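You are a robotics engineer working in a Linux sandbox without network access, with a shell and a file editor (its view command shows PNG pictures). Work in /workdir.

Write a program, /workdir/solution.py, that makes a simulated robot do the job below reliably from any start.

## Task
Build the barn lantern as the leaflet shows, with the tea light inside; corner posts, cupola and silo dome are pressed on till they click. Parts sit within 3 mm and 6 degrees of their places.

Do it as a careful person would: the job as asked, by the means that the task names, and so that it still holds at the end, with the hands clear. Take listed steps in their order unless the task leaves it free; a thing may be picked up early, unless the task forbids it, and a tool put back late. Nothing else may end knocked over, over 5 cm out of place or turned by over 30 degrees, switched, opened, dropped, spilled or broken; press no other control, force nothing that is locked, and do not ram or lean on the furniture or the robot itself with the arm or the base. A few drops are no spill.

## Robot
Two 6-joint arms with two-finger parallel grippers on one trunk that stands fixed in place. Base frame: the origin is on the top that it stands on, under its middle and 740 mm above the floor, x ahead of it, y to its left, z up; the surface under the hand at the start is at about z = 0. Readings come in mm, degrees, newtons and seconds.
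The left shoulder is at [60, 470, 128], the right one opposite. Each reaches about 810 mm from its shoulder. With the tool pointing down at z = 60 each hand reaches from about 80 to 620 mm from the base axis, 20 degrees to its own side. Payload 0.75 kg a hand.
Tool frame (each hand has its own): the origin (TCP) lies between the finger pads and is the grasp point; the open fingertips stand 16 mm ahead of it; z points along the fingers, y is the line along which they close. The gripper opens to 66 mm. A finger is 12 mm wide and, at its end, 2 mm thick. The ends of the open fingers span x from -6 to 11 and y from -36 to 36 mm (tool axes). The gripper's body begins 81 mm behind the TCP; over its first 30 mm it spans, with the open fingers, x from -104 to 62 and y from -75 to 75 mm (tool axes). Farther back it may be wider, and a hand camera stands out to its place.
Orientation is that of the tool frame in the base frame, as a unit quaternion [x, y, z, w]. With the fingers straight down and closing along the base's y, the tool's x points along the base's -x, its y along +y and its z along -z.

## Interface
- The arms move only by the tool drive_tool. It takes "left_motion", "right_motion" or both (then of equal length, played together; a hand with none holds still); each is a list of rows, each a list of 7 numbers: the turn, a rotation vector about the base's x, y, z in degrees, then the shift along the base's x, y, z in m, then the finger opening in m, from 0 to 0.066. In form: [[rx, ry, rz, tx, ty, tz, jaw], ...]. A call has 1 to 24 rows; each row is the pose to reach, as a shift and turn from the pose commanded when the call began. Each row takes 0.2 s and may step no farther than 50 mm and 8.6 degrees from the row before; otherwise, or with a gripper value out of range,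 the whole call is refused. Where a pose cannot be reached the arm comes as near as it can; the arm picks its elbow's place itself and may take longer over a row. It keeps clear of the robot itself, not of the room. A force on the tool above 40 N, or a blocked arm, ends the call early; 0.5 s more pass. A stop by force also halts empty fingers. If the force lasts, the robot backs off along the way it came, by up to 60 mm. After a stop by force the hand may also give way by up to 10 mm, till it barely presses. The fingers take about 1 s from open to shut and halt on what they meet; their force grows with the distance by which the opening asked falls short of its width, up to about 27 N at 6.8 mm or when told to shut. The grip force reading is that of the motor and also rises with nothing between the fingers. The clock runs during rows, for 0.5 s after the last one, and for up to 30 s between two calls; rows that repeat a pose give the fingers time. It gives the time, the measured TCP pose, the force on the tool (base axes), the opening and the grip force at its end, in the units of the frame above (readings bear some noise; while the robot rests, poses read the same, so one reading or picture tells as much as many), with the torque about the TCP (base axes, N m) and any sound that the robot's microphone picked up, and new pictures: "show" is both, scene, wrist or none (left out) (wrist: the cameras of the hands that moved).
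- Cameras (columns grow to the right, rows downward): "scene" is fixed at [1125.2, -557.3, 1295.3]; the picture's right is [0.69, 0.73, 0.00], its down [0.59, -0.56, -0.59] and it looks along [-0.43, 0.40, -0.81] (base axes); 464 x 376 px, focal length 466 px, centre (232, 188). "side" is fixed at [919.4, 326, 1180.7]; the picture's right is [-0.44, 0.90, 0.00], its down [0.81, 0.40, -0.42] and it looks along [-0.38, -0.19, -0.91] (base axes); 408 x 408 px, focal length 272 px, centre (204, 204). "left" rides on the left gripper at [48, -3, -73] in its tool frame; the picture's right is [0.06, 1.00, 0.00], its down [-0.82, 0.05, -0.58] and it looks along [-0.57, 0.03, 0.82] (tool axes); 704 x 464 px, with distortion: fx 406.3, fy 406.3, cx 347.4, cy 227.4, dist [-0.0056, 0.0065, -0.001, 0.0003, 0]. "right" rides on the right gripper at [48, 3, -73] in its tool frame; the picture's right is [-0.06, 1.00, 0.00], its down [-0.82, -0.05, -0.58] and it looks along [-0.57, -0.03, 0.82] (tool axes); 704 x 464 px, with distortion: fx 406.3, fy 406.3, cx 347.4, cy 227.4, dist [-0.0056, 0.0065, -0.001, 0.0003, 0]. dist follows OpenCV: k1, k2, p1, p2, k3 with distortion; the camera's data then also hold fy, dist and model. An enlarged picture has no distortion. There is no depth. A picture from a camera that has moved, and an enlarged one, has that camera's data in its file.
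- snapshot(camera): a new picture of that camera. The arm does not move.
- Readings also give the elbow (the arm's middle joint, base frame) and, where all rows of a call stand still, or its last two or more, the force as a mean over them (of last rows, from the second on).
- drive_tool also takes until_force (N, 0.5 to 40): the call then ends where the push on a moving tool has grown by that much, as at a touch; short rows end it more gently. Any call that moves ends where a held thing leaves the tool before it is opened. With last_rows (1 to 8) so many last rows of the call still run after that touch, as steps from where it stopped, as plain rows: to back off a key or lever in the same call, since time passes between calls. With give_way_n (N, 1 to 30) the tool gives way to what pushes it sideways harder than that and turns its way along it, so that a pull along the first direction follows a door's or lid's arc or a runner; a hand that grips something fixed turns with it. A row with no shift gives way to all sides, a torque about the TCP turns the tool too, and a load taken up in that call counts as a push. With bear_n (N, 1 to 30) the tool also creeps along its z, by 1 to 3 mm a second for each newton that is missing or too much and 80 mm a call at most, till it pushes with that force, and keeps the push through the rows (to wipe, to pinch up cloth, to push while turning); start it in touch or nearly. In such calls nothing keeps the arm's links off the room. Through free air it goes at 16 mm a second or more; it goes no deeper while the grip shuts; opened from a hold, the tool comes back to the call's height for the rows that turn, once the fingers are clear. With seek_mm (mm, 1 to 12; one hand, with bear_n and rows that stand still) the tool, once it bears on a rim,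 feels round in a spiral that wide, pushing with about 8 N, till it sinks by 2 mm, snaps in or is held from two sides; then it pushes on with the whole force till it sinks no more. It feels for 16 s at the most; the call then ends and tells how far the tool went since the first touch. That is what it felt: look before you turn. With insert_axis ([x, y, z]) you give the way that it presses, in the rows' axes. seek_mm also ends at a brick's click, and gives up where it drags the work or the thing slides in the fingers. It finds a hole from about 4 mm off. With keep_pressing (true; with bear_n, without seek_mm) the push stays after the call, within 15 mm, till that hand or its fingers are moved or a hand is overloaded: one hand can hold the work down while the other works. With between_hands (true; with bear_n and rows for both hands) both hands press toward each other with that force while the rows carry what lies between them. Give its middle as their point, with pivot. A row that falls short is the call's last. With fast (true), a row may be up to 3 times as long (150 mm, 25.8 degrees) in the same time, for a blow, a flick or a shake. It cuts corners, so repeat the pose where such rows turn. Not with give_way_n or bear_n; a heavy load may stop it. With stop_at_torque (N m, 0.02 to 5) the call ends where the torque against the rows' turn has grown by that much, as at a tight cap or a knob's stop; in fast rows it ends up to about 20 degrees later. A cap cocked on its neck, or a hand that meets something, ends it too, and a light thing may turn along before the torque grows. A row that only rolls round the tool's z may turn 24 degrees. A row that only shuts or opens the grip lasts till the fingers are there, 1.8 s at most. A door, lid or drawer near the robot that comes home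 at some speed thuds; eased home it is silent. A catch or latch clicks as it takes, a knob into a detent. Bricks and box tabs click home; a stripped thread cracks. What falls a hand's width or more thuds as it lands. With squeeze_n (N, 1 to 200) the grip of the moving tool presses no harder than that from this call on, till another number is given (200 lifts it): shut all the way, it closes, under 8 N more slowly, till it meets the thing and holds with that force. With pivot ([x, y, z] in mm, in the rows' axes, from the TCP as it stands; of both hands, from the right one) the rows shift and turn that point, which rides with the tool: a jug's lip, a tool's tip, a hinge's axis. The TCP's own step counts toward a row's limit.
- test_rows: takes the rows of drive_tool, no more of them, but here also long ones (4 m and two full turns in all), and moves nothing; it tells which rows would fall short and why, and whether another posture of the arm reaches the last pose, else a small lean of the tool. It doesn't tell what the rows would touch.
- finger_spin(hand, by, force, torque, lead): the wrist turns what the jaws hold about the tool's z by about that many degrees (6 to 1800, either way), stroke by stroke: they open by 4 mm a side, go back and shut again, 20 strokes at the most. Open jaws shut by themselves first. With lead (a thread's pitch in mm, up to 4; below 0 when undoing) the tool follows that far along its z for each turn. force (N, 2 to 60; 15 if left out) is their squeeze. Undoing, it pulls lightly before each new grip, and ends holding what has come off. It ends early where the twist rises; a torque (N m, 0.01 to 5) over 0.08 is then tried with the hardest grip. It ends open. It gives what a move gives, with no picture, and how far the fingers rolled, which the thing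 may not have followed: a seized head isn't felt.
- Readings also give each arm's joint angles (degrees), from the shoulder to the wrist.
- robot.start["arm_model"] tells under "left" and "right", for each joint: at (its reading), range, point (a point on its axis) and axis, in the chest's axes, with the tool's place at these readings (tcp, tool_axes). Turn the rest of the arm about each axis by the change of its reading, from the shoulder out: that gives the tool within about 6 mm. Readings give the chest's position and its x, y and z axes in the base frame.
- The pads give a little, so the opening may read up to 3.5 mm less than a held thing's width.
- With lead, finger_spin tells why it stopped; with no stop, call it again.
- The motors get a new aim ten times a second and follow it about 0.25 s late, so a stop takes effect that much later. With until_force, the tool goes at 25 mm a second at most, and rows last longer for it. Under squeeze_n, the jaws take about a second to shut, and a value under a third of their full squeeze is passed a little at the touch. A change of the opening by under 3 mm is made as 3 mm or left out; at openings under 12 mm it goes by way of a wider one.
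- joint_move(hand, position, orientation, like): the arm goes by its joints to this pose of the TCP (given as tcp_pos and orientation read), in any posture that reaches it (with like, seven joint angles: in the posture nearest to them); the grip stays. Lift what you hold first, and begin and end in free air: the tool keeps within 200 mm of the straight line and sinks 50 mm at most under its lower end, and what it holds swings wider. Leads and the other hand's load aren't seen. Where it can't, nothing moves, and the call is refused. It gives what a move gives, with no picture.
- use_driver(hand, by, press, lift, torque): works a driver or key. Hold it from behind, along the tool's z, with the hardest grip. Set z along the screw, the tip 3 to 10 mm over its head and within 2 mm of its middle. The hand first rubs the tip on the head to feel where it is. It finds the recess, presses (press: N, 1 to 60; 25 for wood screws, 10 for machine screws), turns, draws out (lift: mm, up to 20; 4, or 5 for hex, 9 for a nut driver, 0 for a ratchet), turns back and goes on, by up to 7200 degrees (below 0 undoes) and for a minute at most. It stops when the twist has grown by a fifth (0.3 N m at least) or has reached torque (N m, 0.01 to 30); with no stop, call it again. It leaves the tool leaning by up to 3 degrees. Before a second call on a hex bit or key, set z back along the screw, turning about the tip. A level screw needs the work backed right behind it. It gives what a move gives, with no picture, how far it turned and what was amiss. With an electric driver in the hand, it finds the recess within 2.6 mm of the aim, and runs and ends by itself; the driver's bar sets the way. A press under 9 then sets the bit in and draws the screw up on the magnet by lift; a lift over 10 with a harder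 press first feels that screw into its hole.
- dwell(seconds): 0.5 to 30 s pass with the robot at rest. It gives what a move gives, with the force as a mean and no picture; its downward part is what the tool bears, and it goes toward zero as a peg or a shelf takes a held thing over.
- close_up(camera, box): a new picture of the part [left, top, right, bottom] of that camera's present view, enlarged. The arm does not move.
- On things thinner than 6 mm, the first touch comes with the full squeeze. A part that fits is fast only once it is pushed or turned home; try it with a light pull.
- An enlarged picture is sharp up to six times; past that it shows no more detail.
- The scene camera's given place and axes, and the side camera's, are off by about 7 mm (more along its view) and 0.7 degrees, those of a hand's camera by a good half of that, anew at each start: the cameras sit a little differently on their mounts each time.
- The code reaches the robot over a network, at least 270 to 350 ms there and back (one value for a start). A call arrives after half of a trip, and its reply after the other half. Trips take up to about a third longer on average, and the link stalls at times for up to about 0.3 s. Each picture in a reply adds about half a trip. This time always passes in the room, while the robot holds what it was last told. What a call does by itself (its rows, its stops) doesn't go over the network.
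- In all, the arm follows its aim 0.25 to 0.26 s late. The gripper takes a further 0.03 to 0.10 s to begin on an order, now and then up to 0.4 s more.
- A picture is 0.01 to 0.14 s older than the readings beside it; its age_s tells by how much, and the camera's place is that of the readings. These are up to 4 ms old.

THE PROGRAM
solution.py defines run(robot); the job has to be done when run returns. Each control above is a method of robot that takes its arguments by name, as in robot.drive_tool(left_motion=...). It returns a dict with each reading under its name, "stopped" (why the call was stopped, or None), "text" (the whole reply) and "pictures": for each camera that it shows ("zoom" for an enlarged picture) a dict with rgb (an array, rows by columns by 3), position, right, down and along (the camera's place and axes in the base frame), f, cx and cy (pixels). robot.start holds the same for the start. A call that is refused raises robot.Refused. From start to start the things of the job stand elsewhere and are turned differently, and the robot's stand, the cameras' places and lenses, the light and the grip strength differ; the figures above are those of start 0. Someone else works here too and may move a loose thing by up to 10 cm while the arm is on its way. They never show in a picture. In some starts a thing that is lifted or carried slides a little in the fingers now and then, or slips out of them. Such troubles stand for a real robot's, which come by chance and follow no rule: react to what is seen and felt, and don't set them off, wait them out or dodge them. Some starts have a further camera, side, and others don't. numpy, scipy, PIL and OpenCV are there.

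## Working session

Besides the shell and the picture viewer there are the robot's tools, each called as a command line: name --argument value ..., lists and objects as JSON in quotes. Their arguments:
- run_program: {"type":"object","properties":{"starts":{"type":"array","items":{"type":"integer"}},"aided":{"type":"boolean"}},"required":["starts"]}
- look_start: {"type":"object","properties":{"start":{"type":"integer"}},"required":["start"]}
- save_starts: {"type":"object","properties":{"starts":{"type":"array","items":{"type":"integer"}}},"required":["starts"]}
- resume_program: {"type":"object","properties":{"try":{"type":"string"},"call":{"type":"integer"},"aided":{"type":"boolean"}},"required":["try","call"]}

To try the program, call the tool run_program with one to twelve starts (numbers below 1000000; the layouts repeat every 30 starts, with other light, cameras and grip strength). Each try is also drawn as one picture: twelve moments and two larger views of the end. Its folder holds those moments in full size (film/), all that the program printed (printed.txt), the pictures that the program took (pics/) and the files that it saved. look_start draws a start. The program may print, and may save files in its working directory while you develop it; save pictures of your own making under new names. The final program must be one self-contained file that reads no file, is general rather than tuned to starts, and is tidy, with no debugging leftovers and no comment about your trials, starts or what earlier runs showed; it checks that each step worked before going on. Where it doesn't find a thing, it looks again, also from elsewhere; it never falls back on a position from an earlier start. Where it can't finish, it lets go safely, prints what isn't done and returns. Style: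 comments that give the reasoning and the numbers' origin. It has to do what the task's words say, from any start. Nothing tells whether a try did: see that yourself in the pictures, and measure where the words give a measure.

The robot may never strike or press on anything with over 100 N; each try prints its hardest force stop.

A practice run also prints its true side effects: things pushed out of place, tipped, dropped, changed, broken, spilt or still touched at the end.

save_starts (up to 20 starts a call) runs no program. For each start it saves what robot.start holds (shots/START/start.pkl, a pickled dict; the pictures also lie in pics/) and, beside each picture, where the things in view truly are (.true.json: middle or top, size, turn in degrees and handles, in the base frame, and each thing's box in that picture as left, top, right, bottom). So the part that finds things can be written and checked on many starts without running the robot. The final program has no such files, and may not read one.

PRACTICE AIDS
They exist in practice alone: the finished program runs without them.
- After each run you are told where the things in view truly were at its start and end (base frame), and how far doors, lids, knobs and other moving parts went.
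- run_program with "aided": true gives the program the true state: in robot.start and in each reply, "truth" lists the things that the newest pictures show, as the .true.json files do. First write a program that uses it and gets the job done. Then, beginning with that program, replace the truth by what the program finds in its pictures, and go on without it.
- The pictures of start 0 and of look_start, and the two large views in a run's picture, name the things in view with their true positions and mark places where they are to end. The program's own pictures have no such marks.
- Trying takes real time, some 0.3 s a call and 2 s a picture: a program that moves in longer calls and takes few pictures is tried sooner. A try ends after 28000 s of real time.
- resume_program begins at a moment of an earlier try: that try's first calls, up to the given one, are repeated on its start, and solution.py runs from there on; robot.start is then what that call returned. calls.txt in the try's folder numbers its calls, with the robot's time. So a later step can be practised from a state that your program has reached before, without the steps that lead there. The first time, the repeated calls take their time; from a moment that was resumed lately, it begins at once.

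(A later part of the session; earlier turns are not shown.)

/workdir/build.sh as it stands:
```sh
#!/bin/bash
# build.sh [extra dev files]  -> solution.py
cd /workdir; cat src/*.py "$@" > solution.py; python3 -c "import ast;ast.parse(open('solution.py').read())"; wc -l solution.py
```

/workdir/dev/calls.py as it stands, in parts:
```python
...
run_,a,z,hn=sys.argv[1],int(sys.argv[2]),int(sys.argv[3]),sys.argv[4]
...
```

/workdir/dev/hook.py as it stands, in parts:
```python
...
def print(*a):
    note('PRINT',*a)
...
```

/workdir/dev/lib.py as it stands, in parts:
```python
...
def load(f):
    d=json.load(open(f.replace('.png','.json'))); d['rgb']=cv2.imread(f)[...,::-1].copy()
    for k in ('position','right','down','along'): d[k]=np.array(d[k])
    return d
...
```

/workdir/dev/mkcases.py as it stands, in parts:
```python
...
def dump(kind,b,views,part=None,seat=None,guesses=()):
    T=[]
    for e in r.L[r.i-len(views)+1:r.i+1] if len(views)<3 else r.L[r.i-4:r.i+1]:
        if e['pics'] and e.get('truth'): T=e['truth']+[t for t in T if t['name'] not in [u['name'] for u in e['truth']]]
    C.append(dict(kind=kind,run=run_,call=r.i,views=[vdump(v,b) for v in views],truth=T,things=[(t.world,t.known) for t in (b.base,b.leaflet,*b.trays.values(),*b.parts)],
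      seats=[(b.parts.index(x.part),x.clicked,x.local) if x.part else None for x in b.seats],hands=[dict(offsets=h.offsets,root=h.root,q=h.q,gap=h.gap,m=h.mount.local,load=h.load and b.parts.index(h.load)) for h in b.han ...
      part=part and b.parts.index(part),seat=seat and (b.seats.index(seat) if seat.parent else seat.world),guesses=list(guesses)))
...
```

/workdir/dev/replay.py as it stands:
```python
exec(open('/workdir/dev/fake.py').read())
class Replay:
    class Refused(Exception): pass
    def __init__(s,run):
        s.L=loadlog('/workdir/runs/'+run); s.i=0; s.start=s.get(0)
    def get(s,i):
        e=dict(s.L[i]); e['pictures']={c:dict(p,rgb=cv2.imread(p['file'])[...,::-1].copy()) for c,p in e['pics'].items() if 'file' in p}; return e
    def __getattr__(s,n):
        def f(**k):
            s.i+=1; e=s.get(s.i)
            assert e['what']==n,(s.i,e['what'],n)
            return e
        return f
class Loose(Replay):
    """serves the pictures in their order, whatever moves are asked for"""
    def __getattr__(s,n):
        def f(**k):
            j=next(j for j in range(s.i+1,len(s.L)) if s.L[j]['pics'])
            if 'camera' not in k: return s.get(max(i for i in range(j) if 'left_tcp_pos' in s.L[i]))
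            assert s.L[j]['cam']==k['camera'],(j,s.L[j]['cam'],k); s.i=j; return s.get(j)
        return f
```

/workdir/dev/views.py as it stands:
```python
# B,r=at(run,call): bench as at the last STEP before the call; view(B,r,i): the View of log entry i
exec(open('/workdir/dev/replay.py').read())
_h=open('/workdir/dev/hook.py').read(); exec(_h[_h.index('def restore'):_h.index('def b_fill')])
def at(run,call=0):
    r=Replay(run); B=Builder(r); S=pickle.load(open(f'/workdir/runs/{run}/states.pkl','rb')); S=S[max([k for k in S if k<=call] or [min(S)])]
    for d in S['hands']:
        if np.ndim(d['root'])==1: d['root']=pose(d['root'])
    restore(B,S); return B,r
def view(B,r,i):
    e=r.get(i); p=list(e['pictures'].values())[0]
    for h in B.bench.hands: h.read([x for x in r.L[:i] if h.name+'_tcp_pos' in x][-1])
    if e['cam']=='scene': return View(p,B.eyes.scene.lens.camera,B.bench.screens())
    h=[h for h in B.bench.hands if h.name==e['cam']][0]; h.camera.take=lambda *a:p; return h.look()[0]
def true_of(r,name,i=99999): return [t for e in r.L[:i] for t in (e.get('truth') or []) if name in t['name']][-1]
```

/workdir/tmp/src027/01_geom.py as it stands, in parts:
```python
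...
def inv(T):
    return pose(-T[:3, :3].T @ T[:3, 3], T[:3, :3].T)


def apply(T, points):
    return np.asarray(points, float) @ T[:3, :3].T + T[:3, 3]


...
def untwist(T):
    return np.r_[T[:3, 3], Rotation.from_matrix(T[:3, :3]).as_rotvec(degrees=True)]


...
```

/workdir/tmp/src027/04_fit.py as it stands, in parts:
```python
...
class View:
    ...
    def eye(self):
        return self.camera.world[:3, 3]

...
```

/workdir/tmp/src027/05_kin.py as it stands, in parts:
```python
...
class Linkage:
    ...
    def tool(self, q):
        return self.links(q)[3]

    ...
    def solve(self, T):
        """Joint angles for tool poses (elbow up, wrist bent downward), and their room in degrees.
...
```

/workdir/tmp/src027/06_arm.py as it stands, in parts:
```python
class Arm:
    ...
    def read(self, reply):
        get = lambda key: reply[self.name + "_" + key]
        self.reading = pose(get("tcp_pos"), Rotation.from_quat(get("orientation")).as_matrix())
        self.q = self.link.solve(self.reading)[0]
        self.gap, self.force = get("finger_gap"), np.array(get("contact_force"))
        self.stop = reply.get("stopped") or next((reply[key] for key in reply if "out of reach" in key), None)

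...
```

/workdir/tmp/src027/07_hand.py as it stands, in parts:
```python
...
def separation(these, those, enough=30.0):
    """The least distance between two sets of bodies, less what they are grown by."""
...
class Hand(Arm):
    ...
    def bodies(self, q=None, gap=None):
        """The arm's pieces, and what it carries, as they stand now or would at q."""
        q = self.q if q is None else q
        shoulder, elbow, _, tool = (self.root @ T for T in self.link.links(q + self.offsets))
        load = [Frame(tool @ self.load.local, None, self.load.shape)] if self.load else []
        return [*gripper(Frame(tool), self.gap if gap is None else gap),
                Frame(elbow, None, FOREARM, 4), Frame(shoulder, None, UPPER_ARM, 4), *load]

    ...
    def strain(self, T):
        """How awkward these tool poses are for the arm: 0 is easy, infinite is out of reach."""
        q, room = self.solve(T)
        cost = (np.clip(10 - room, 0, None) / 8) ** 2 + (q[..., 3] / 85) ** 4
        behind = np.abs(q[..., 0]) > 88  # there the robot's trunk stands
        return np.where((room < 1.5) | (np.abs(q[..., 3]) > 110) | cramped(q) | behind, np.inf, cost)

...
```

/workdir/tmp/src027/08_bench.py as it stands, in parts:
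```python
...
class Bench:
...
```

```bash
cd /workdir && cat src/08_bench.py; sed -n '/^class Kind/,$p' src/03_parts.py
```

```text
# ----------------------------------------------------------------------------
# The bench: where everything is believed to be
# ----------------------------------------------------------------------------

class Thing(Frame):
    def __init__(self, name, shape=None, grow=-0.15):
        self.name, self.kind = name, KIT.get(name)
        self.known = False    # it has been found
        self.doubted = False  # it is to be looked for before the work goes on
        super().__init__(np.eye(4), None, shape or self.kind.shape, grow)


class Seat(Frame):
    """Where a part belongs. Once filled it follows its part, and so do the seats on top of it."""

    def __init__(self, name, parent, local, earlier=(), entry=None):
        self.name, self.kind, self.part, self.entry = name, KIT[name], None, entry or KIT[name].entry
        self.earlier = earlier  # the seats of the leaflet's steps before this one's
        self.home, self.clicked, self.presses = local, False, 0
        super().__init__(local, parent, self.kind.shape)

    @property
    def done(self):
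        """Whether no more is to be done for it; what three full presses leave silent is reported at the end."""
        return bool(self.part) and (self.clicked or not self.kind.clicks or self.presses >= 3)

    def alike(self, T):
        """Of the poses in which the part looks as it does at T, the one nearest to this seat's."""
        if self.kind.ways == Kind.ROUND:
            return T @ turn("z", yaw_of(inv(T) @ self.world))
        return max(T @ self.kind.spins, key=lambda S: (S * self.world)[:3, :3].sum())

    def holds(self, part):
        """Whether the part sits in its place. The job allows 3 mm and 6 degrees; some is kept for measuring errors."""
        error = inv(self.parent.world @ self.home) @ self.alike(part.world)
        off = apply(error, self.shape.middle) - self.shape.middle
        return np.linalg.norm(off) < 2.6 and abs(yaw_of(error)) < 4 and np.linalg.norm(untwist(error)[3:]) < 5.5

    def fill(self, part):
        self.put(self.parent.world @ self.home if self.clicked else self.alike(part.world), self.parent)
        self.part, part.parent, part.local = part, self, np.eye(4)

    def clear(self):
        self.part.put(self.part.world)
        self.part, self.local = None, self.home


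class Bench:
    def __init__(self, robot):
        self.table = Frame(np.eye(4), None, blocks((-500, 1500, -1500, 1500, -100, 0), spacing=3000), 0)
        self.base, self.leaflet = Thing("base"), Thing("leaflet", leaflet_shape(), 8)
        self.trays = {side: Thing("tray", tray_shape(side)) for side in (-1, 1)}
        self.parts = [Thing(name) for step in LEAFLET for name, _, _ in step]
        self.steps, self.seats, frames = [], [], {"base": self.base}
        for step in LEAFLET:
            self.steps.append([Seat(name, frames[under], local, self.seats) for name, under, local in step])
            self.seats = self.seats + self.steps[-1]
            frames[self.seats[-1].name] = self.seats[-1]
        self.expected = []
        self.daring = 0.0     # by so many mm plans may pass things more closely than usual
        self.clicked = False  # a click has been heard since this was cleared
        self.hands = [Hand(robot, name, self) for name in ("right", "left")]
        for hand, other in (self.hands, self.hands[::-1]):
            hand.other = other

    @contextlib.contextmanager
    def keeping_high(self):
        """While it isn't known where things stand, the hands stay above the tallest part."""
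        self.table.local = shift(0, 0, 100)
        try:
            yield
        finally:
            self.table.local = np.eye(4)

    @contextlib.contextmanager
    def expecting(self, seats):
        """For so long, plans count these seats as filled already."""
        before, self.expected = self.expected, self.expected + [seat for seat in seats if not seat.part]
        try:
            yield
        finally:
            self.expected = before

    def park(self):
        for hand in sorted(self.hands, key=lambda hand: np.abs(hand.q - hand.rest).max()):
            hand.park()

    def free_hand(self, point):
        """The hand on that side of the table, unless it holds something."""
        hand = self.hands[int(point[1] > 0)]
        return hand.other if hand.load else hand

    def things(self):
        return [t for t in (self.base, self.leaflet, *self.trays.values(), *self.parts) if t.known]

    def obstacles(self):
        loads = [hand.load for hand in self.hands]
        return [self.table, *self.expected] + [thing for thing in self.things() if thing not in loads]

    def screens(self):
        return [body for hand in self.hands for body in hand.bodies()[:5]]

    def lantern(self):
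        return [self.base] + [seat.part for seat in self.seats if seat.part]

    def next_seats(self):
        """What is left of the leaflet's first unfinished step."""
        return next(filter(None, ([seat for seat in step if not seat.done] for step in self.steps)), [])

    def loose(self, name=None):
        return [p for p in self.parts if p not in self.lantern() and name in (None, p.name)]

    def flats(self):
        return [self.table, self.base, *self.trays.values()]

    def ground(self, places):
        """The height of the table, tray or base under these places."""
        heights = np.zeros(len(places))
        for thing, top in [(self.base, YARD)] + [(tray, FELT) for tray in self.trays.values()]:
            if thing.known:
                probes = np.c_[places[:, :2], np.full(len(places), 4.0)]
                heights[thing.shape.distance(apply(inv(thing.world), probes)) < 0] = top
        return heights
class Kind:
    """One sort of part: its shape, how it is pinched, how it may lie and how it goes into its seat.

    ways: in so many turns about its upright it fits alike. entry: how deep it goes in.
    falls: the turns from upright in which it can come to rest. stands: it needs no holder.
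    hue: a strong colour at its middle, in degrees.
    clicks: for a part that is pressed on, the height at which the fingertips press it and their gap.
    """
    ROUND = 24

    def __init__(self, shape, ways, entry, pinches, falls, stands=True, clicks=None, hue=None):
        self.shape, self.ways, self.entry = shape, ways, entry
        self.stands, self.clicks, self.hue = stands, clicks, hue
        self.rests = [np.eye(4)] + [turn(axis, degrees) for axis, degrees in falls]
        self.spins = np.array([turn("z", 360 * i / ways) for i in range(ways)])
        # One row for each way of holding it; the poses in a row differ by turns that leave the part alike.
        rows = [(flat(*at, yaw + flip) @ turn("y", 180 - slant) @ pose(depth * UP - PAD), width, cost, slant)
                for at, yaw, width, cost, depth in pinches
                for flip in (0, 180)[:1 + ways % 2] for slant in steps(140, 5)]
        tools, self.widths, self.costs, self.slants = map(np.array, zip(*rows))
        self.tools = self.spins @ tools[:, None]

    def grasp(self, row, way):
        return Grasp(self.tools[row, way], self.widths[row], min(1.1 * self.widths[row] + 14, 66))


def board_kind(shape, entry, deep, shallow, aside):
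    """A 4 mm board. It is pinched at the height deep, or else at the height shallow, there also to one side."""
    pinches = [Pinch((0, 0, deep), 0, 4)]
    pinches += [Pinch((x, 0, shallow), 0, 4, 0.5 + abs(x) / 40) for x in (0, -aside, aside)]
    return Kind(shape, 2, entry, pinches, [("x", 90)], stands=False)


KIT = {
    # The base is pinched by the rims between its recesses and its edge.
    "base": Kind(base_shape(), 1, 0, [Pinch((62, 55.9, 12.5), 0, 24.3), Pinch((90.9, 22, 12.5), 90, 14.3),
                                      Pinch((BARN, 43.9, 12.5), 0, 48.3), Pinch((BARN, -43.9, 12.5), 0, 48.3)], []),
    "tea light": Kind(tea_light_shape(), Kind.ROUND, 8,
                      [Pinch((0, 0, 13.5), 0, 38), Pinch((0, 0, 15.5), 0, 38, 0.4), Pinch((0, 0, 24.5), 0, 8.8, 1.5)],
                      [("y", 90), ("y", 133)], hue=38),
    "post": Kind(post_shape(), 4, 8.5, [Pinch((0, 0, 56), 0, 14), Pinch((0, 0, 62), 0, 14, 0.5)], [("y", 89)],
                 stands=False, clicks=(72.5, 0)),
    "side wall": board_kind(side_wall_shape(), 64, 50, 57, 15),
    "rear wall": board_kind(gable_shape(span(-19, 19, 10, 48)), 64, 91, 81, 20),
    "door wall": board_kind(gable_shape(span(-19.5, 19.5, 0, 45.5)), 64, 91, 81, 20),
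    "roof": Kind(roof_shape(), 2, 12,
                 [Pinch((0, 0, 51), 90, 24), Pinch((0, 0, 54), 90, 24, 0.6), Pinch((0, 0, 54.5), 0, 24, 0.7)],
                 [("x", 90), ("y", 123), ("y", 135)]),
    "cupola": Kind(cupola_shape(), Kind.ROUND, 8.5, [Pinch((0, 0, 14.5), 0, 28, 0, 4), Pinch((0, 0, 13.5), 0, 28, 0.4)],
                   [("y", 78), ("y", 124)], clicks=(21.5, 14)),
    # The fish is pinched by its flanks, or from nose to tail. Lying, it offers only its hub,
    # so that pinch is forgiven some of the cost of the flat hand which it needs.
    "vane": Kind(vane_shape(), 1, 12.5,
                 [Pinch((3, 0, 21), 0, 4), Pinch((0, 0, 23), 0, 4, 0.3), Pinch((0, 0, 21.5), 90, 44.5, 1, 8),
                  Pinch((0, 0, 5.5), 90, 10, -1.5)], [("x", 98), ("x", -98)], hue=207),
    "silo": Kind(silo_shape(), Kind.ROUND, 8, [Pinch((0, 0, 76), 0, 42), Pinch((0, 0, 62), 0, 42, 0.3, 6)],
                 [("y", 90)]),
    "dome": Kind(dome_shape(), Kind.ROUND, 7, [Pinch((0, 0, z), 0, 44.4, (z - 5.5) / 5) for z in (5.5, 7, 8.5)],
                 [("y", 180)], clicks=(22.3, 14)),
    "fence": board_kind(fence_shape(), 8, 23, 25, 14),
}

# The leaflet's steps in their order: for each part, what it sits on and where in that thing's frame.
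LEAFLET = [
    [("tea light", "base", shift(BARN, 0, YARD - 8))],
    [("post", "base", shift(*hole, YARD - 8.5)) for hole in HOLES],
    [("side wall", "base", flat(BARN + x, 0, YARD, 90)) for x in (-42, 42)],
    [("rear wall", "base", shift(BARN, 46, YARD)), ("door wall", "base", shift(BARN, -46, YARD))],
    [("roof", "base", shift(BARN, 0, 73))],
    [("cupola", "roof", shift(0, 0, 60.5))],
    [("vane", "cupola", flat(0, 0, 24.8, 180))],
    [("silo", "base", shift(*SILO_AT, YARD - 8))],
    [("dome", "silo", shift(0, 0, 92.2))],
    [("fence", "base", shift(*FENCE_AT, YARD - 8))],
]
```

```bash
cd /workdir && cat src/06_arm.py | sed -n 1,110p; sed -n '/^def vane_shape/,/^def /p' src/03_parts.py; cat dev/calls.py; python3 - <<'E'
import cv2,numpy as np
ims=[cv2.imread(f'runs/027_start79/ov_{n}_vane.jpg') for n in ('1135','1179','1390','1408')]
W=max(i.shape[1] for i in ims)
o=np.vstack([np.pad(i,((0,0),(0,W-i.shape[1]),(0,0))) for i in ims])
cv2.imwrite('tmp/a.png',cv2.resize(o,None,fx=.6,fy=.6))
E
```

```text
class Arm:
    """Moves one arm to true poses, although its joints are soft, stick and are read with offsets.

    The joints' figures come from comparing their aims with their readings, free and under load.
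    """
    GIVE = np.array([0.8, 0.216, 0.252, 1.1, 0.7, 2.0])   # degrees by which a joint yields to 1 N m
    STICK = np.array([0.3, 0.18, 0.1, 0.08, 0.05, 0.3])   # degrees by which it trails when unloaded
    RUB = 0.45                                            # its friction grows by this share of the load

    def __init__(self, robot, name):
        self.robot, self.name = robot, name
        self.link = Linkage(robot.start["arm_model"][name], np.array(robot.start["chest position"]))
        self.offsets, self.root = np.zeros(6), np.eye(4)  # the joints' reading errors, and how its foot is off
        self.learnt = np.zeros((3, 6))  # the lag beyond the model, for each way a joint can go
        self.read(robot.start)
        self.jaw = min(self.gap, 66.0)
        self.aim = self.link.tool(self.q - self.lag(self.q, np.zeros(6, int)))
        self.aim_known = False

    def read(self, reply):
        get = lambda key: reply[self.name + "_" + key]
        self.reading = pose(get("tcp_pos"), Rotation.from_quat(get("orientation")).as_matrix())
        self.q = self.link.solve(self.reading)[0]
        self.gap, self.force = get("finger_gap"), np.array(get("contact_force"))
        self.stop = reply.get("stopped") or next((reply[key] for key in reply if "out of reach" in key), None)

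    def place(self, q):
        return self.root @ self.link.tool(q + self.offsets)

    @property
    def tool(self):
        return self.place(self.q)

    def solve(self, T):
        q, room = self.link.solve(inv(self.root) @ T)
        return q - self.offsets, np.minimum(room, self.link.room(q - self.offsets))

    def lag(self, q, way, force=(0, 0, 0), at=(0, 0, 0)):
        """How far the joints rest off their aim after going that way (1, -1, or 0 to stay put)."""
        sag = self.GIVE * self.link.torques(q, force, at)
        return sag - way * (self.STICK + self.RUB * np.abs(sag)) + self.learnt[way, np.arange(6)]

    def play(self, aims, **options):
        """Sends joint aims as rows, with more rows in between where a step is too long."""
        poses, before = [], self.link.solve(self.aim)[0]
        for q in aims:
            step = untwist(inv(self.link.tool(before)) @ self.link.tool(q))
            n = int(max(np.linalg.norm(step[:3]) / 40, np.linalg.norm(step[3:]) / 7.5)) + 1
            poses += [self.link.tool(x) for x in np.linspace(before, q, n + 1)[1:]]
            before = q
        for i in range(0, len(poses), 24):
            rows = [[*untwist(T @ inv(self.aim))[3:], *(T - self.aim)[:3, 3] / 1000, self.jaw / 1000]
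                    for T in poses[i:i + 24]]
            self.read(self.robot.drive_tool(**{self.name + "_motion": np.array(rows).tolist()}, **options))
            self.aim = poses[i:i + 24][-1]
            if self.stop:
                self.aim, self.aim_known = self.link.tool(self.q - self.lag(self.q, np.zeros(6, int))), False
                return False
        return True

    def find_aim(self):
        """Rows count from the last aim, which isn't told; a joint move sets it outright."""
        self.read(self.robot.joint_move(hand=self.name, position=self.aim[:3, 3].tolist(),
                                        orientation=Rotation.from_matrix(self.aim[:3, :3]).as_quat().tolist(),
                                        like=self.link.to_reading(self.q)))
        self.aim_known = True

    def follow(self, path, push=0.0, still=0.03, **options):
        """Leads the joints along a path, each aimed ahead by as much as it will trail.

        With push, they are aimed further by as much as they yield when the fingertips press down so hard.
        """
        aims, before = [], self.q
        for q in path:
            way = (np.sign(q - before) * (np.abs(q - before) > still)).astype(int)
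            aims.append(q - self.lag(q, way, push * UP, PAD))
            before = np.where(way != 0, q, before)
        self.way = way
        return self.play(aims, **options)

    def straight(self, T, step=8.0, **options):
        start = self.tool
        v = untwist(inv(start) @ T)
        n = int(max(np.linalg.norm(v[:3]) / step, np.linalg.norm(v[3:]) / 5)) + 1
        return self.follow([self.solve(start @ twist(v * (i + 1) / n))[0] for i in range(n)], **options)

    def settle(self, T, at=PAD, within=0.8):
        """Corrects until a point of the tool is about that near its place, and tells whether it is.

        Every move scatters by more than half a millimetre, so each try is content with a little less.
        """
        goal = self.solve(T)[0]
        for patience in np.linspace(1, 4, 14):
            self.learnt[self.way, np.arange(6)] += np.clip(0.3 * (self.q - goal), -0.15, 0.15) * (self.way != 0)
            miss = np.linalg.norm((apply(self.tool, at) - apply(T, at)) * (1, 1, 0.6)) / within
            if miss < patience:
                break
            if self.force[2] > 18:  # it rests on something; friction alone shows as 10 N at most in this direction
                self.straight(shift(0, 0, 0.5) @ self.tool)
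                break
            self.follow([goal])
        return miss < 4

    def fingers(self, jaw, **options):
        self.jaw = float(np.clip(jaw, 0, 66))
        self.play([self.link.solve(self.aim)[0]], **options)
def vane_shape():
    s = Shape()
    a = np.radians(np.linspace(-166, 166, 25))
    body = np.c_[5.4 + 17 * np.cos(a), 21.5 + 8.5 * np.sin(a)]
    tail = np.array([body[-1], (-22.3, 29.3), (-19.6, 21.5), (-22.3, 13.7), body[0]])
    s.board(np.vstack([body, tail[1:4]]), [body, tail], [circle(1.6, 15.6, 23.5, 12)])
    s.lathe((5, 0), (5, 13))
    return s.finish(4)


def silo_shape():
import sys
exec(open('/workdir/dev/views.py').read())
run_,a,z,hn=sys.argv[1],int(sys.argv[2]),int(sys.argv[3]),sys.argv[4]
B,r=at(run_,a); h=[h for h in B.bench.hands if h.name==hn][0]
for i in range(a,z+1):
    e=r.L[i]
    if hn+'_tcp_pos' in e and not e['cam']:
        h.read(e); rows=e['args'].get(hn+'_motion')
        near=sorted((round(separation([b],[t],15),1),n,getattr(t,'name','table')) for b,n in zip(h.bodies(),'f f palm fore upper'.split()) for t in B.bench.obstacles())[:3]
        print(i,len(rows) if rows else e['what'],apply(h.tool,PAD).round(1),'q',h.q.round(1),'f',h.force,'gap',h.gap,*['%s/%s %.1f'%(n,t,d) for d,n,t in near])
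```

View /workdir/tmp/a.png

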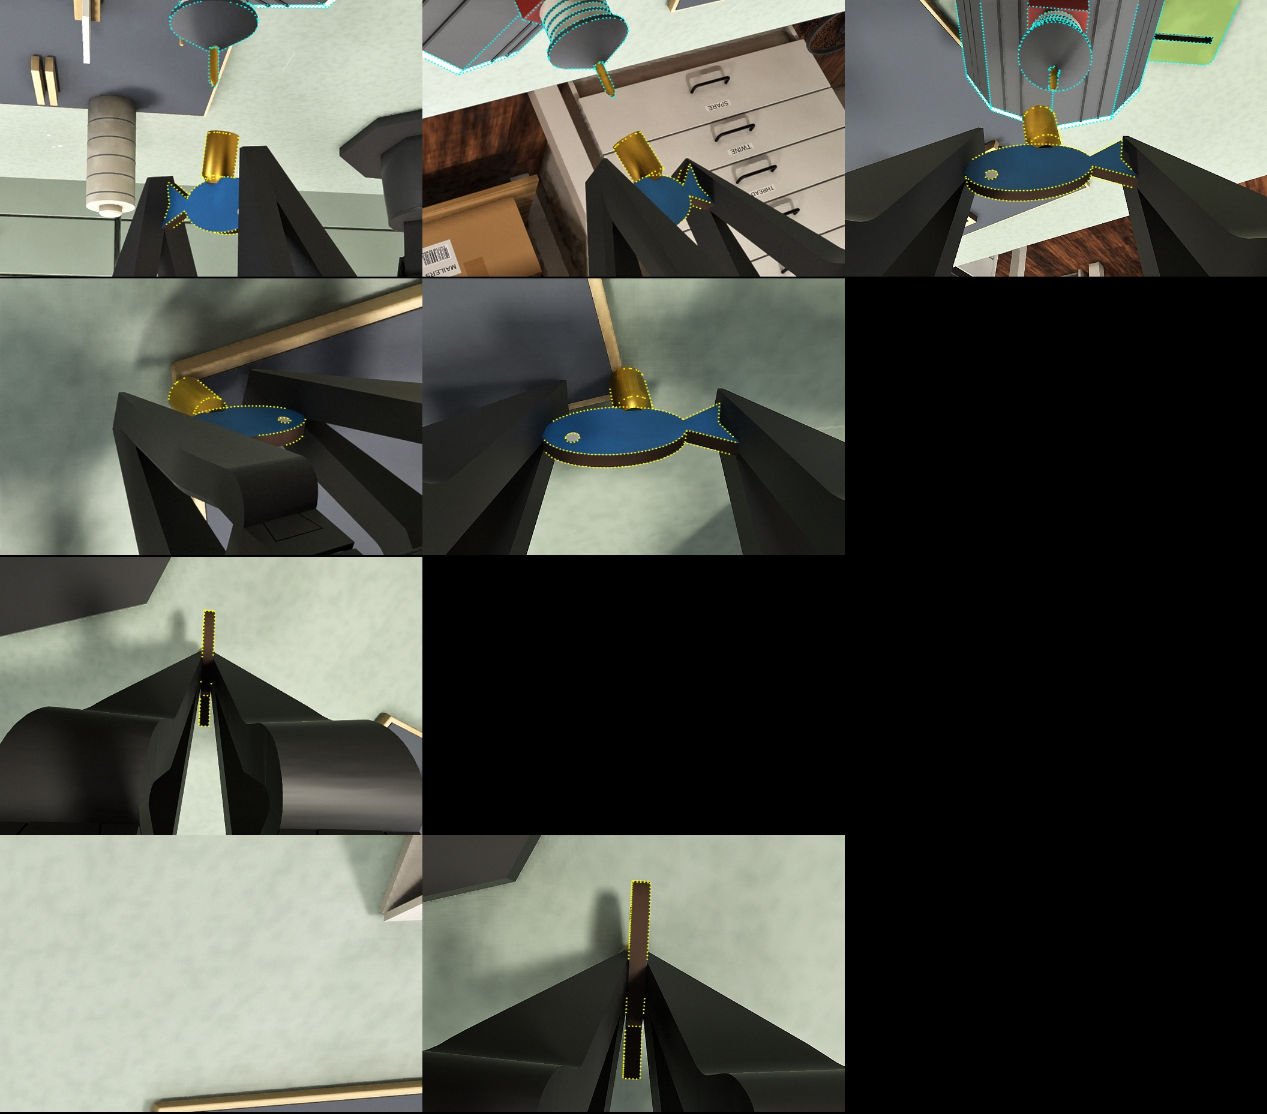

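```bash
cd /workdir && cat src/05_kin.py; grep -n -A6 "^PALM\|^FOREARM\|^UPPER_ARM" src/03_parts.py | head -40; export OMP_NUM_THREADS=1; python3 dev/calls.py 027_start79 1432 1433 left;  python3 dev/calls.py 027_start79 1545 1546 left; python3 dev/calls.py 027_start79 1121 1135 left | tail -3; grep -h "out of reach\|robot's body" runs/0[12]*/notes.txt | grep PRINT | cut -c12-170 | sed 's/[0-9]\+\(\.[0-9]\)\? mm.*//; s/row [0-9]*//g' | sort | uniq -c; sed -n '/1080/,/1110/p' runs/027_start69/notes.txt | cut -c1-200 | head; grep -B6 -A3 "joint 5" runs/027_start69/notes.txt | cut -c1-200
```

```text
# ----------------------------------------------------------------------------
# The arm's kinematics
# ----------------------------------------------------------------------------

class Linkage:
    """Shoulder turn, shoulder, elbow, forearm roll, wrist bend and wrist roll of one arm.

    The angles are those of a right arm; the left arm reads its three rolls the other way.
    """
    REAL = [0, 1, 3, 4, 5, 6]  # the third of the seven joints read is a dummy

    def __init__(self, model, chest):
        points = np.array(model["point"]) + chest
        self.shoulder = points[1]
        self.upper = np.linalg.norm(points[3] - points[1])
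        self.fore = np.linalg.norm(points[5] - points[3])
        self.hand = np.linalg.norm(np.array(model["tcp"]) + chest - points[5])
        s = np.sign(model["axis"][0][2])
        self.signs = np.array([s, 1, 1, s, 1, s])
        self.limits = np.array(model["range"], float)[self.REAL]
        self.crook = np.degrees(np.arctan2(60, 300))  # the elbow sits 60 mm off the 300 mm upper arm

    def to_reading(self, q):
        return np.insert(q * self.signs, 2, 0.0).tolist()

    def links(self, q):
        """Frames of the shoulder, the elbow, the wrist and the tool."""
        shoulder = pose(self.shoulder) @ turn("z", q[0]) @ turn("y", q[1] + self.crook - 90)
        elbow = shoulder @ shift(self.upper, 0, 0) @ turn("y", q[2] - self.crook) @ turn("x", q[3])
        wrist = elbow @ shift(self.fore, 0, 0) @ turn("y", q[4])
        return shoulder, elbow, wrist, wrist @ turn("x", q[5]) @ shift(self.hand, 0, 0) @ turn("y", 90)

    def tool(self, q):
        return self.links(q)[3]

    def torques(self, q, force=(0, 0, 0), at=(0, 0, 0)):
        """Joint torques in N m from the arm's weight, and from a force at a point of the tool."""
        shoulder, elbow, wrist, tool = self.links(q)
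        axes = np.array([UP, shoulder[:3, 1], shoulder[:3, 1], elbow[:3, 0], wrist[:3, 1], wrist[:3, 0]])
        pivots = np.repeat([shoulder[:3, 3], elbow[:3, 3], wrist[:3, 3]], 2, axis=0)
        # Each load's place, its force and how many joints bear it; the weights are those that explain the sag.
        loads = [(elbow[:3, 3], -6 * UP, 2), (wrist[:3, 3], -3 * UP, 3), (apply(wrist, (70, 0, 0)), -5.4 * UP, 6),
                 (apply(tool, at), force, 6)]
        return sum((np.arange(6) < n) * (np.cross(p - pivots, f) * axes).sum(1) for p, f, n in loads) / 1000

    def room(self, q):
        return np.minimum(q - self.limits[:, 0], self.limits[:, 1] - q).min(-1)

    def solve(self, T):
        """Joint angles for tool poses (elbow up, wrist bent downward), and their room in degrees.

        The room is the least distance from a joint's limit, a stretched elbow or a straight wrist.
        """
        w = T[..., :3, 3] - self.hand * T[..., :3, 2] - self.shoulder
        azimuth, r = np.arctan2(w[..., 1], w[..., 0]), np.hypot(w[..., 0], w[..., 1])
        d = np.hypot(r, w[..., 2])
        cosine = (d * d - self.upper ** 2 - self.fore ** 2) / (2 * self.upper * self.fore)
        bend = np.arccos(np.clip(cosine, -1, 1))
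        lean = np.arctan2(r, w[..., 2]) - np.arctan2(self.fore * np.sin(bend), self.upper + self.fore * np.cos(bend))
        ca, sa, cp, sp = np.cos(azimuth), np.sin(azimuth), np.sin(lean + bend), -np.cos(lean + bend)
        forearm = np.stack([ca * cp, sa * cp, -sp, -sa, ca, 0 * ca, ca * sp, sa * sp, cp], -1)
        M = forearm.reshape(T[..., :3, :3].shape) @ T[..., :3, :3]  # the tool's axes, seen from the forearm
        q = np.degrees(np.stack([azimuth, lean, bend, np.arctan2(M[..., 1, 2], -M[..., 2, 2]),
                                 np.arccos(np.clip(M[..., 0, 2], -1, 1)), np.arctan2(M[..., 0, 1], -M[..., 0, 0])], -1))
        q = q + (0, -self.crook, self.crook, 0, 0, 0)
        room = np.minimum(self.room(q), np.minimum(np.degrees(bend), q[..., 4]) - 15)
        return q, np.where(cosine > 1, -15 - 100 * (cosine - 1), room)
170:PALM = blocks((-20, 23, -77, 77, -90, -68), (-34, 32, -77, 77, -101, -87), (-41, 16, -32, 32, -135, -100),
171-              (-38, 38, -38, 38, -225, -135), (30, 63, -24, 24, -93, -70), (-111, -40, -26, 26, -140, -95))
172:FOREARM = blocks((-25, 75, -45, 45, -45, 45), (75, 160, -22, 22, -22, 22), (160, 316, -30, 30, -28, 28))
173:UPPER_ARM = blocks((60, 306, -25, 25, -5, 72))
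174-PAD = np.array([3.7, 0.0, 13.0])  # the fingers flare, so they pinch here, just behind their ends
175-
176-
177-# A place on a part where the fingers can pinch it: the turn of their closing line from its y, its width
178-# there, a cost, and how much farther than usual the fingers reach past it. Deep is better, as parts may slide.
179-Pinch = collections.namedtuple("Pinch", "at yaw width cost depth", defaults=(0, 0))
1433 16 [196.1 516.2  67.9] q [ 46.1  -5.8 138.5 -18.4  85.7  87.8] f [1.6 0.3 3.4] gap 66.0 f/base 15.0 f/base 15.0 f/cupola 15.0
1546 16 [194.9 515.3  68.2] q [ 46.1  -5.7 138.6 -18.3  86.   88.1] f [2.1 0.7 2.7] gap 66.0 f/base 15.0 f/base 15.0 f/cupola 15.0
1129 drive_tool [434.4  34.4 197.8] q [-51.3  39.9  33.9   5.6  93.2 -23.2] f [ 13.7 -17.1   7. ] gap 41.1 f/base 15.0 f/base 15.0 f/cupola 15.0
1130 drive_tool [434.4  34.4 197.8] q [-51.3  39.9  33.9   5.6  93.2 -23.2] f [ 13.7 -17.8   6.2] gap 41.1 f/base 15.0 f/base 15.0 f/cupola 15.0
1131 drive_tool [434.4  34.4 197.8] q [-51.3  39.9  33.9   5.6  93.2 -23.2] f [ 13.2 -17.1   6.4] gap 41.1 f/base 15.0 f/base 15.0 f/cupola 15.0
      8  PRINT Setback: the left arm has stopped:  (: the arm would meet the robot's body; short by 
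      2  PRINT Setback: the seat of the door wall has got out of reach.
      2  PRINT Setback: the seat of the vane has got out of reach.
1080 1946.3   gauge dome  ag 0.94 v4 t2 chg [ 0.  -0.1 -0.2 -0.3 -0.1 -0.4] err [-0.9  0.9  0.1] tilt 1/1 seat [-1.2  0.2 13.6  0.1  0.6  0. ] base [0. 0. 0.]
1085 1953.6   sink  (0.4 0.6 10.0) (-1.1 0.6 5.9) (-1.1 0.0 2.8) f1
1088 1956.7   sink  (-1.1 0.0 2.8) (-0.3 -0.5 1.7) (-0.3 -0.5 1.7) (-0.3 -0.5 1.7 p1) f5
1092 1956.7   gauge dome  ag 0.93 v4 t2 chg [ 0.1  0.  -0.   0.4  0.2  0.2] err [-0.9  1.7 -0.2] tilt 0/0 seat [-0.2  0.3  1.3  0.1  0.4  0. ] base [0. 0. 0.]
1095 1964.3 TEXT left hand out of reach, approached as far as the arm can: row 7 (row 7: joint 5 at its end (1 is at the shoulder); short by 4.0 mm and 0.0 degrees)
1095 1964.3 PRINT Setback: the left arm has stopped: row 7 (row 7: joint 5 at its end (1 is at the shoulder); short by 4.0 mm and 0.0 degrees).
1099 1981.0 STEP dome 1
1109 2013.5   gauge dome  ag 0.88 v4 t2 chg [ 0.2  0.2 -1.2 -0.   0.6  0.7] err [-0.9  1.7 -0.2] tilt 0/0
1109 2013.5 CARRY dome left cost 1.33 slant 0 from [455. 325.  20.] to [339.  79. 109.] 
1114 2033.8   aim dome [-0.6  0.2 -0.6] pts 291 0.75
1064 1923.0   gauge dome  ag 0.96 v6 t2 chg [-3.1  0.1 -0.4 -1.6 14.8  2.3] err [-1.2  1.3 -0.3] tilt 15/15 seat [ 1.2  0.3 25.7  3.  15.1  0.4] base [0. 0. 0.]
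1075 1942.6   gauge dome  ag 0.91 v6 t2 chg [-0.  -0.  -0.  -1.  -0.2 -1. ] err [-1.8  0.5 -0.2] tilt 0/0 seat [ 0.8 -0.5 22.3  0.   0.1  0. ] base [0. 0. 0.]
1080 1946.3   gauge dome  ag 0.94 v4 t2 chg [ 0.  -0.1 -0.2 -0.3 -0.1 -0.4] err [-0.9  0.9  0.1] tilt 1/1 seat [-1.2  0.2 13.6  0.1  0.6  0. ] base [0. 0. 0.]
1085 1953.6   sink  (0.4 0.6 10.0) (-1.1 0.6 5.9) (-1.1 0.0 2.8) f1
1088 1956.7   sink  (-1.1 0.0 2.8) (-0.3 -0.5 1.7) (-0.3 -0.5 1.7) (-0.3 -0.5 1.7 p1) f5
1092 1956.7   gauge dome  ag 0.93 v4 t2 chg [ 0.1  0.  -0.   0.4  0.2  0.2] err [-0.9  1.7 -0.2] tilt 0/0 seat [-0.2  0.3  1.3  0.1  0.4  0. ] base [0. 0. 0.]
1095 1964.3 TEXT left hand out of reach, approached as far as the arm can: row 7 (row 7: joint 5 at its end (1 is at the shoulder); short by 4.0 mm and 0.0 degrees)
1095 1964.3 PRINT Setback: the left arm has stopped: row 7 (row 7: joint 5 at its end (1 is at the shoulder); short by 4.0 mm and 0.0 degrees).
1099 1981.0 STEP dome 1
1109 2013.5   gauge dome  ag 0.88 v4 t2 chg [ 0.2  0.2 -1.2 -0.   0.6  0.7] err [-0.9  1.7 -0.2] tilt 0/0
1109 2013.5 CARRY dome left cost 1.33 slant 0 from [455. 325.  20.] to [339.  79. 109.] 
```

```bash
cd /workdir && grep -h -A1 "picked vane gap 4" runs/02[2-7]_*/notes.txt | grep -v "^--" | cut -c12-110 | paste - - | sed 's/off[^]]*]//' | cut -c1-130; sed -n '/^def finger_shape/,/^PALM/p' src/03_parts.py; cat > tmp/foot.py <<'E'
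exec(open('/workdir/dev/views.py').read())
B,r=at('027_start79',1432); h=B.bench.hands[1]
for i in (1433,1449,1479,1546):
    h.read(r.L[i]); h.offsets=h.offsets*0; h.root=np.eye(4)
    for b,n in zip(h.bodies(),'f f palm'.split()):
        P=apply(b.world,b.shape.cloud); d=np.hypot(*(P[:,:2]-h.link.shoulder[:2]).T); k=d.argmin(); print(n,d[k].round(),P[k,2].round(),end='; ')
    print()
E
OMP_NUM_THREADS=1 python3 tmp/foot.py; sed -n '/^def blocks/,/^def /p;/def lathe/,/def /p' src/02_shape.py src/03_parts.py
```

```text
   picked vane gap 41.00 	   gauge vane  ag 0.86 v6 t2 chg [ 0.2  1.8 -3.5 -6.7 -0.1 -2.3] err [-0.5 -0.8  0.6] tilt 7/7 seat
   picked vane gap 40.90 	   gauge vane  ag 0.85 v6 t2 chg [-0.8 -1.9 -3.7  8.8 -1.3 -1.1] err [ 3.  -5.5  0. ] tilt 9/9 seat
   picked vane gap 41.10 	   gauge vane  ag 0.85 v6 t6 chg [ 0.2  1.6 -3.8 -8.1 -0.  -0. ] err [ 2.9 -4.8  0.5] tilt 8/8 seat
   picked vane gap 40.60 	   gauge vane FAILED ag 0.56 v6 t6 chg [ 0.  0.  0. -0.  0.  0.] err [ 0.2 -2.2 -4.8] tilt 0/10 sea
   picked vane gap 41.40 	   gauge vane  ag 0.88 v6 t2 chg [ 0.7  1.1 -2.1 -6.2  0.1 -1.6] err [-1.  -3.7  0.1] tilt 6/6 seat
   picked vane gap 41.00 	   gauge vane  ag 0.85 v6 t2 chg [ 0.3  1.7 -2.8 -7.2 -0.3 -2.4] err [-1.9  1.2  0.1] tilt 7/7 seat
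   picked vane gap 43.50 	   gauge vane  ag 0.90 v6 t2 chg [ 0.1  0.5  0.4  0.8  0.3 -0.8] err [-0.7 -0.8  0.3] tilt 3/3 seat
   picked vane gap 41.60 	   gauge vane  ag 0.87 v6 t2 chg [ 0.6  1.5 -1.8 -6.5  0.9 -4. ] err [ 0.9 -4.6  0.1] tilt 8/8 seat
   picked vane gap 43.30 	   gauge vane  ag 0.88 v6 t2 chg [-0.2  0.1  0.4 -0.5  0.2  0.3] err [-6.9 -4.5  1. ] tilt 1/1 seat
   picked vane gap 41.40 	   gauge vane  ag 0.85 v6 t2 chg [ 0.8  1.5 -1.8 -7.1  0.6 -1.6] err [ 3.6 -1.2  0.1] tilt 9/8 seat
   picked vane gap 40.80 	   gauge vane  ag 0.87 v6 t2 chg [ 0.1  1.7 -3.7 -8.1  0.4 -2.1] err [-1.2 -3.9  0. ] tilt 7/7 seat
   picked vane gap 41.10 	   gauge vane  ag 0.86 v6 t7 chg [ 0.1  1.3 -2.1 -7.6  0.2 -2.3] err [-3.2  2.1  0.5] tilt 8/7 seat
   picked vane gap 41.40 	   gauge vane  ag 0.88 v6 t6 chg [ 0.2  1.5 -5.1 -8.  -0.4 -1.9] err [ 0.  -0.6  0.9] tilt 8/8 seat
   picked vane gap 41.60 	   gauge vane  ag 0.86 v6 t2 chg [-2.1  0.8 -2.2 -6.  -0.8 -1.3] err [4.5 0.3 0.1] tilt 6/6 seat [ 
   picked vane gap 41.10 	   gauge vane  ag 0.86 v6 t7 chg [-0.3 -1.9 -3.  10.  -1.3 -2.8] err [ 4.2 -0.8  0.2] tilt 12/11 se
def finger_shape(side):
    """A finger whose tip lies against the plane y = 0. Only the wedge at its end is drawn."""
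    s = Shape()
    tip, neck, bulge, root = [(span(*box) * (1, side), z) for box, z in (
        ((-1.3, 8.7, -0.1, 1.45), 16), ((-13.6, 15.3, 3.3, 16.7), -18),
        ((-24, 31, 5, 26), -46), ((-18, 24, 6, 27), -72))]
    s.loft(tip, neck, crease=False)
    s.lines = s.lines[s.lines[:, [2, 5]].max(1) > 0]
    s.loft(neck, bulge, root, drawn=False)
    return s.finish(6)


def blocks(*boxes, spacing=16):
    s = Shape()
    for *outline, low, high in boxes:
        s.prism(span(*outline), low, high, drawn=False)
    return s.finish(spacing)


FINGERS = {side: finger_shape(side) for side in (-1, 1)}
# The rail in two steps, the motor, the wrist, the camera, and a bracket opposite.
PALM = blocks((-20, 23, -77, 77, -90, -68), (-34, 32, -77, 77, -101, -87), (-41, 16, -32, 32, -135, -100),
f 109.0 145.0; f 158.0 45.0; palm 110.0 175.0; 
f 107.0 141.0; f 156.0 46.0; palm 109.0 175.0; 
f 107.0 141.0; f 155.0 46.0; palm 108.0 175.0; 
f 108.0 141.0; f 156.0 46.0; palm 109.0 175.0; 
    def lathe(self, *profile, crease=None):
        """A convex turned piece about z; the profile lists (radius, height)."""
        self.loft(*[(circle(r), z) for r, z in profile], solid=False, crease=crease)
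        self.loft(*[(circle(r, n=16), z) for r, z in profile], drawn=False)

    def ring(self, r, z):
def blocks(*boxes, spacing=16):
    s = Shape()
    for *outline, low, high in boxes:
        s.prism(span(*outline), low, high, drawn=False)
    return s.finish(spacing)


FINGERS = {side: finger_shape(side) for side in (-1, 1)}
# The rail in two steps, the motor, the wrist, the camera, and a bracket opposite.
PALM = blocks((-20, 23, -77, 77, -90, -68), (-34, 32, -77, 77, -101, -87), (-41, 16, -32, 32, -135, -100),
              (-38, 38, -38, 38, -225, -135), (30, 63, -24, 24, -93, -70), (-111, -40, -26, 26, -140, -95))
FOREARM = blocks((-25, 75, -45, 45, -45, 45), (75, 160, -22, 22, -22, 22), (160, 316, -30, 30, -28, 28))
UPPER_ARM = blocks((60, 306, -25, 25, -5, 72))
PAD = np.array([3.7, 0.0, 13.0])  # the fingers flare, so they pinch here, just behind their ends


# A place on a part where the fingers can pinch it: the turn of their closing line from its y, its width
# there, a cost, and how much farther than usual the fingers reach past it. Deep is better, as parts may slide.
Pinch = collections.namedtuple("Pinch", "at yaw width cost depth", defaults=(0, 0))
Grasp = collections.namedtuple("Grasp", "tool width opening")  # the tool's pose in the part's frame


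class Kind:
    """One sort of part: its shape, how it is pinched, how it may lie and how it goes into its seat.

    ways: in so many turns about its upright it fits alike. entry: how deep it goes in.
    falls: the turns from upright in which it can come to rest. stands: it needs no holder.
    hue: a strong colour at its middle, in degrees.
    clicks: for a part that is pressed on, the height at which the fingertips press it and their gap.
    """
    ROUND = 24

    def __init__(self, shape, ways, entry, pinches, falls, stands=True, clicks=None, hue=None):
        self.shape, self.ways, self.entry = shape, ways, entry
        self.stands, self.clicks, self.hue = stands, clicks, hue
        self.rests = [np.eye(4)] + [turn(axis, degrees) for axis, degrees in falls]
        self.spins = np.array([turn("z", 360 * i / ways) for i in range(ways)])
        # One row for each way of holding it; the poses in a row differ by turns that leave the part alike.
        rows = [(flat(*at, yaw + flip) @ turn("y", 180 - slant) @ pose(depth * UP - PAD), width, cost, slant)
                for at, yaw, width, cost, depth in pinches
                for flip in (0, 180)[:1 + ways % 2] for slant in steps(140, 5)]
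        tools, self.widths, self.costs, self.slants = map(np.array, zip(*rows))
        self.tools = self.spins @ tools[:, None]

    def grasp(self, row, way):
        return Grasp(self.tools[row, way], self.widths[row], min(1.1 * self.widths[row] + 14, 66))


def board_kind(shape, entry, deep, shallow, aside):
```

```bash
cd /workdir && cat > tmp/foot.py <<'E'
exec(open('/workdir/dev/views.py').read())
import glob
B,r=at('027_start79',1432); best={}
for f in sorted(glob.glob('runs/02[0-7]_*/log.pkl')):
    L=pickle.load(open(f,'rb'))
    for h in B.bench.hands:
        h.offsets=h.offsets*0; h.root=np.eye(4); last=None
        for e in L:
            p=e.get(h.name+'_tcp_pos')
            if p is None or np.hypot(*(np.array(p[:2])-h.link.shoulder[:2]))>420: continue
            if last is not None and np.abs(np.subtract(p,last)).max()<8: continue
            last=p; h.read(e)
            P=np.vstack([apply(b.world,b.shape.cloud) for b in h.bodies()[:3]]); d=np.hypot(*(P[:,:2]-h.link.shoulder[:2]).T)
            for z in range(0,400,25):
                m=(P[:,2]>=z)&(P[:,2]<z+25)
                if m.any() and not h.stop: best.setdefault(z,[]).append(int(d[m].min()))
for z in sorted(best): print(z,sorted(best[z])[:40:4])
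E
OMP_NUM_THREADS=1 python3 tmp/foot.py
```

```text
0 [144, 159, 178, 182, 185, 189, 190, 192, 195, 196]
25 [138, 144, 151, 157, 160, 168, 172, 175, 176, 177]
50 [129, 137, 141, 147, 150, 153, 157, 159, 160, 162]
75 [111, 117, 125, 128, 133, 136, 138, 142, 143, 148]
100 [81, 88, 98, 109, 113, 117, 118, 123, 125, 126]
125 [66, 81, 87, 88, 99, 101, 104, 108, 109, 112]
150 [64, 78, 81, 86, 87, 88, 97, 104, 109, 111]
175 [37, 70, 80, 86, 88, 94, 108, 111, 112, 114]
200 [16, 64, 72, 82, 90, 110, 114, 116, 117, 121]
225 [15, 52, 74, 86, 96, 105, 112, 118, 126, 132]
250 [9, 52, 74, 84, 98, 105, 110, 117, 121, 123]
275 [4, 38, 60, 73, 81, 88, 97, 99, 104, 109]
300 [10, 40, 56, 60, 66, 79, 83, 94, 106, 111]
325 [11, 40, 52, 62, 71, 86, 88, 102, 111, 118]
350 [13, 33, 62, 83, 89, 96, 99, 110, 119, 127]
375 [16, 36, 61, 75, 84, 92, 101, 104, 113, 124]
```

```bash
cd /workdir && cat > tmp/probe.py <<'E'

import pickle
def run(robot):
    b=Bench(robot); rng=np.random.default_rng(int(abs(robot.start['left_tcp_pos'][0])*10)); out=[]
    for k in range(500):
        h=b.hands[k%2]
        while True:
            q=rng.uniform([-88,-55,25,-110,15,-180],[88,70,150,110,128,180])
            if k%5: q[2]=rng.uniform(95,150)
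            T=h.link.tool(q)
            if h.strain(T)<3 and separation(h.bodies(q,66)[:4],[b.table])>3 and separation(h.bodies(q,66),h.other.bodies())>25: break
        qs=np.linspace(h.link.solve(h.aim)[0],q,25)[1:]
        rows=[[*untwist(T@inv(h.aim))[3:],*(T-h.aim)[:3,3]/1000,0.066] for T in map(h.link.tool,qs)]
        try: t=robot.test_rows(**{h.name+'_motion':np.array(rows).tolist()})['text']
        except robot.Refused as e: t='REFUSED '+str(e)
        out.append((h.name,qs,t))
    pickle.dump(out,open('probe.pkl','wb'))
E
./build.sh tmp/probe.py
```

```text
2325 solution.py
```

run_program --starts '[0]' --aided true

```text
start 0: the program ran to its end; ended at 185 s after 500 calls; force stops 0; side effects: none; picture: runs/028_start0/film.png
truly, at the start (base frame, mm): barn yard base middle [508.0, -4.0, 7.0], turned -146.0 degrees; led tea light middle [560.0, -379.0, 27.0], turned 129.0 degrees; barn side wall middle [524.0, -236.0, 40.0], turned 102.0 degrees; barn side wall middle [556.0, 210.0, 40.0], turned 85.0 degrees; barn door wall middle [510.0, -368.0, 60.0], turned 102.0 degrees; barn rear wall middle [527.0, 339.0, 60.0], turned 85.0 degrees; barn roof middle [408.0, -307.0, 43.0], turned 15.0 degrees; fish weather vane middle [267.0, 270.0, 15.0], turned 72.0 degrees; barn silo middle [482.0, 319.0, 58.0], turned -81.0 degrees; picket fence middle [481.0, 211.0, 28.0], turned 85.0 degrees; barn corner post middle [625.0, -379.0, 45.0], turned 102.0 degrees; barn corner post middle [639.0, 364.0, 45.0], turned 85.0 degrees; barn corner post middle [614.0, -325.0, 45.0], turned 102.0 degrees; barn corner post middle [635.0, 309.0, 45.0], turned 85.0 degrees; barn cupola middle [363.0, 321.0, 14.0], turned 133.0 degrees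; silo dome middle [652.0, 208.0, 20.0], turned -89.0 degrees
truly, at the end (base frame, mm): barn yard base middle [508.0, -4.0, 7.0], turned -146.0 degrees; led tea light middle [560.0, -379.0, 27.0], turned 129.0 degrees; barn side wall middle [524.0, -236.0, 40.0], turned 102.0 degrees; barn side wall middle [556.0, 210.0, 40.0], turned 85.0 degrees; barn door wall middle [510.0, -368.0, 60.0], turned 102.0 degrees; barn rear wall middle [527.0, 339.0, 60.0], turned 85.0 degrees; barn roof middle [408.0, -307.0, 43.0], turned 15.0 degrees; fish weather vane middle [267.0, 270.0, 15.0], turned 72.0 degrees; barn silo middle [482.0, 319.0, 58.0], turned -81.0 degrees; picket fence middle [481.0, 211.0, 28.0], turned 85.0 degrees; barn corner post middle [625.0, -379.0, 45.0], turned 102.0 degrees; barn corner post middle [639.0, 364.0, 45.0], turned 85.0 degrees; barn corner post middle [614.0, -325.0, 45.0], turned 102.0 degrees; barn corner post middle [635.0, 309.0, 45.0], turned 85.0 degrees; barn cupola middle [363.0, 321.0, 14.0], turned 133.0 degrees; silo dome middle [652.0, 208.0, 20.0], turned -89.0 degrees
```

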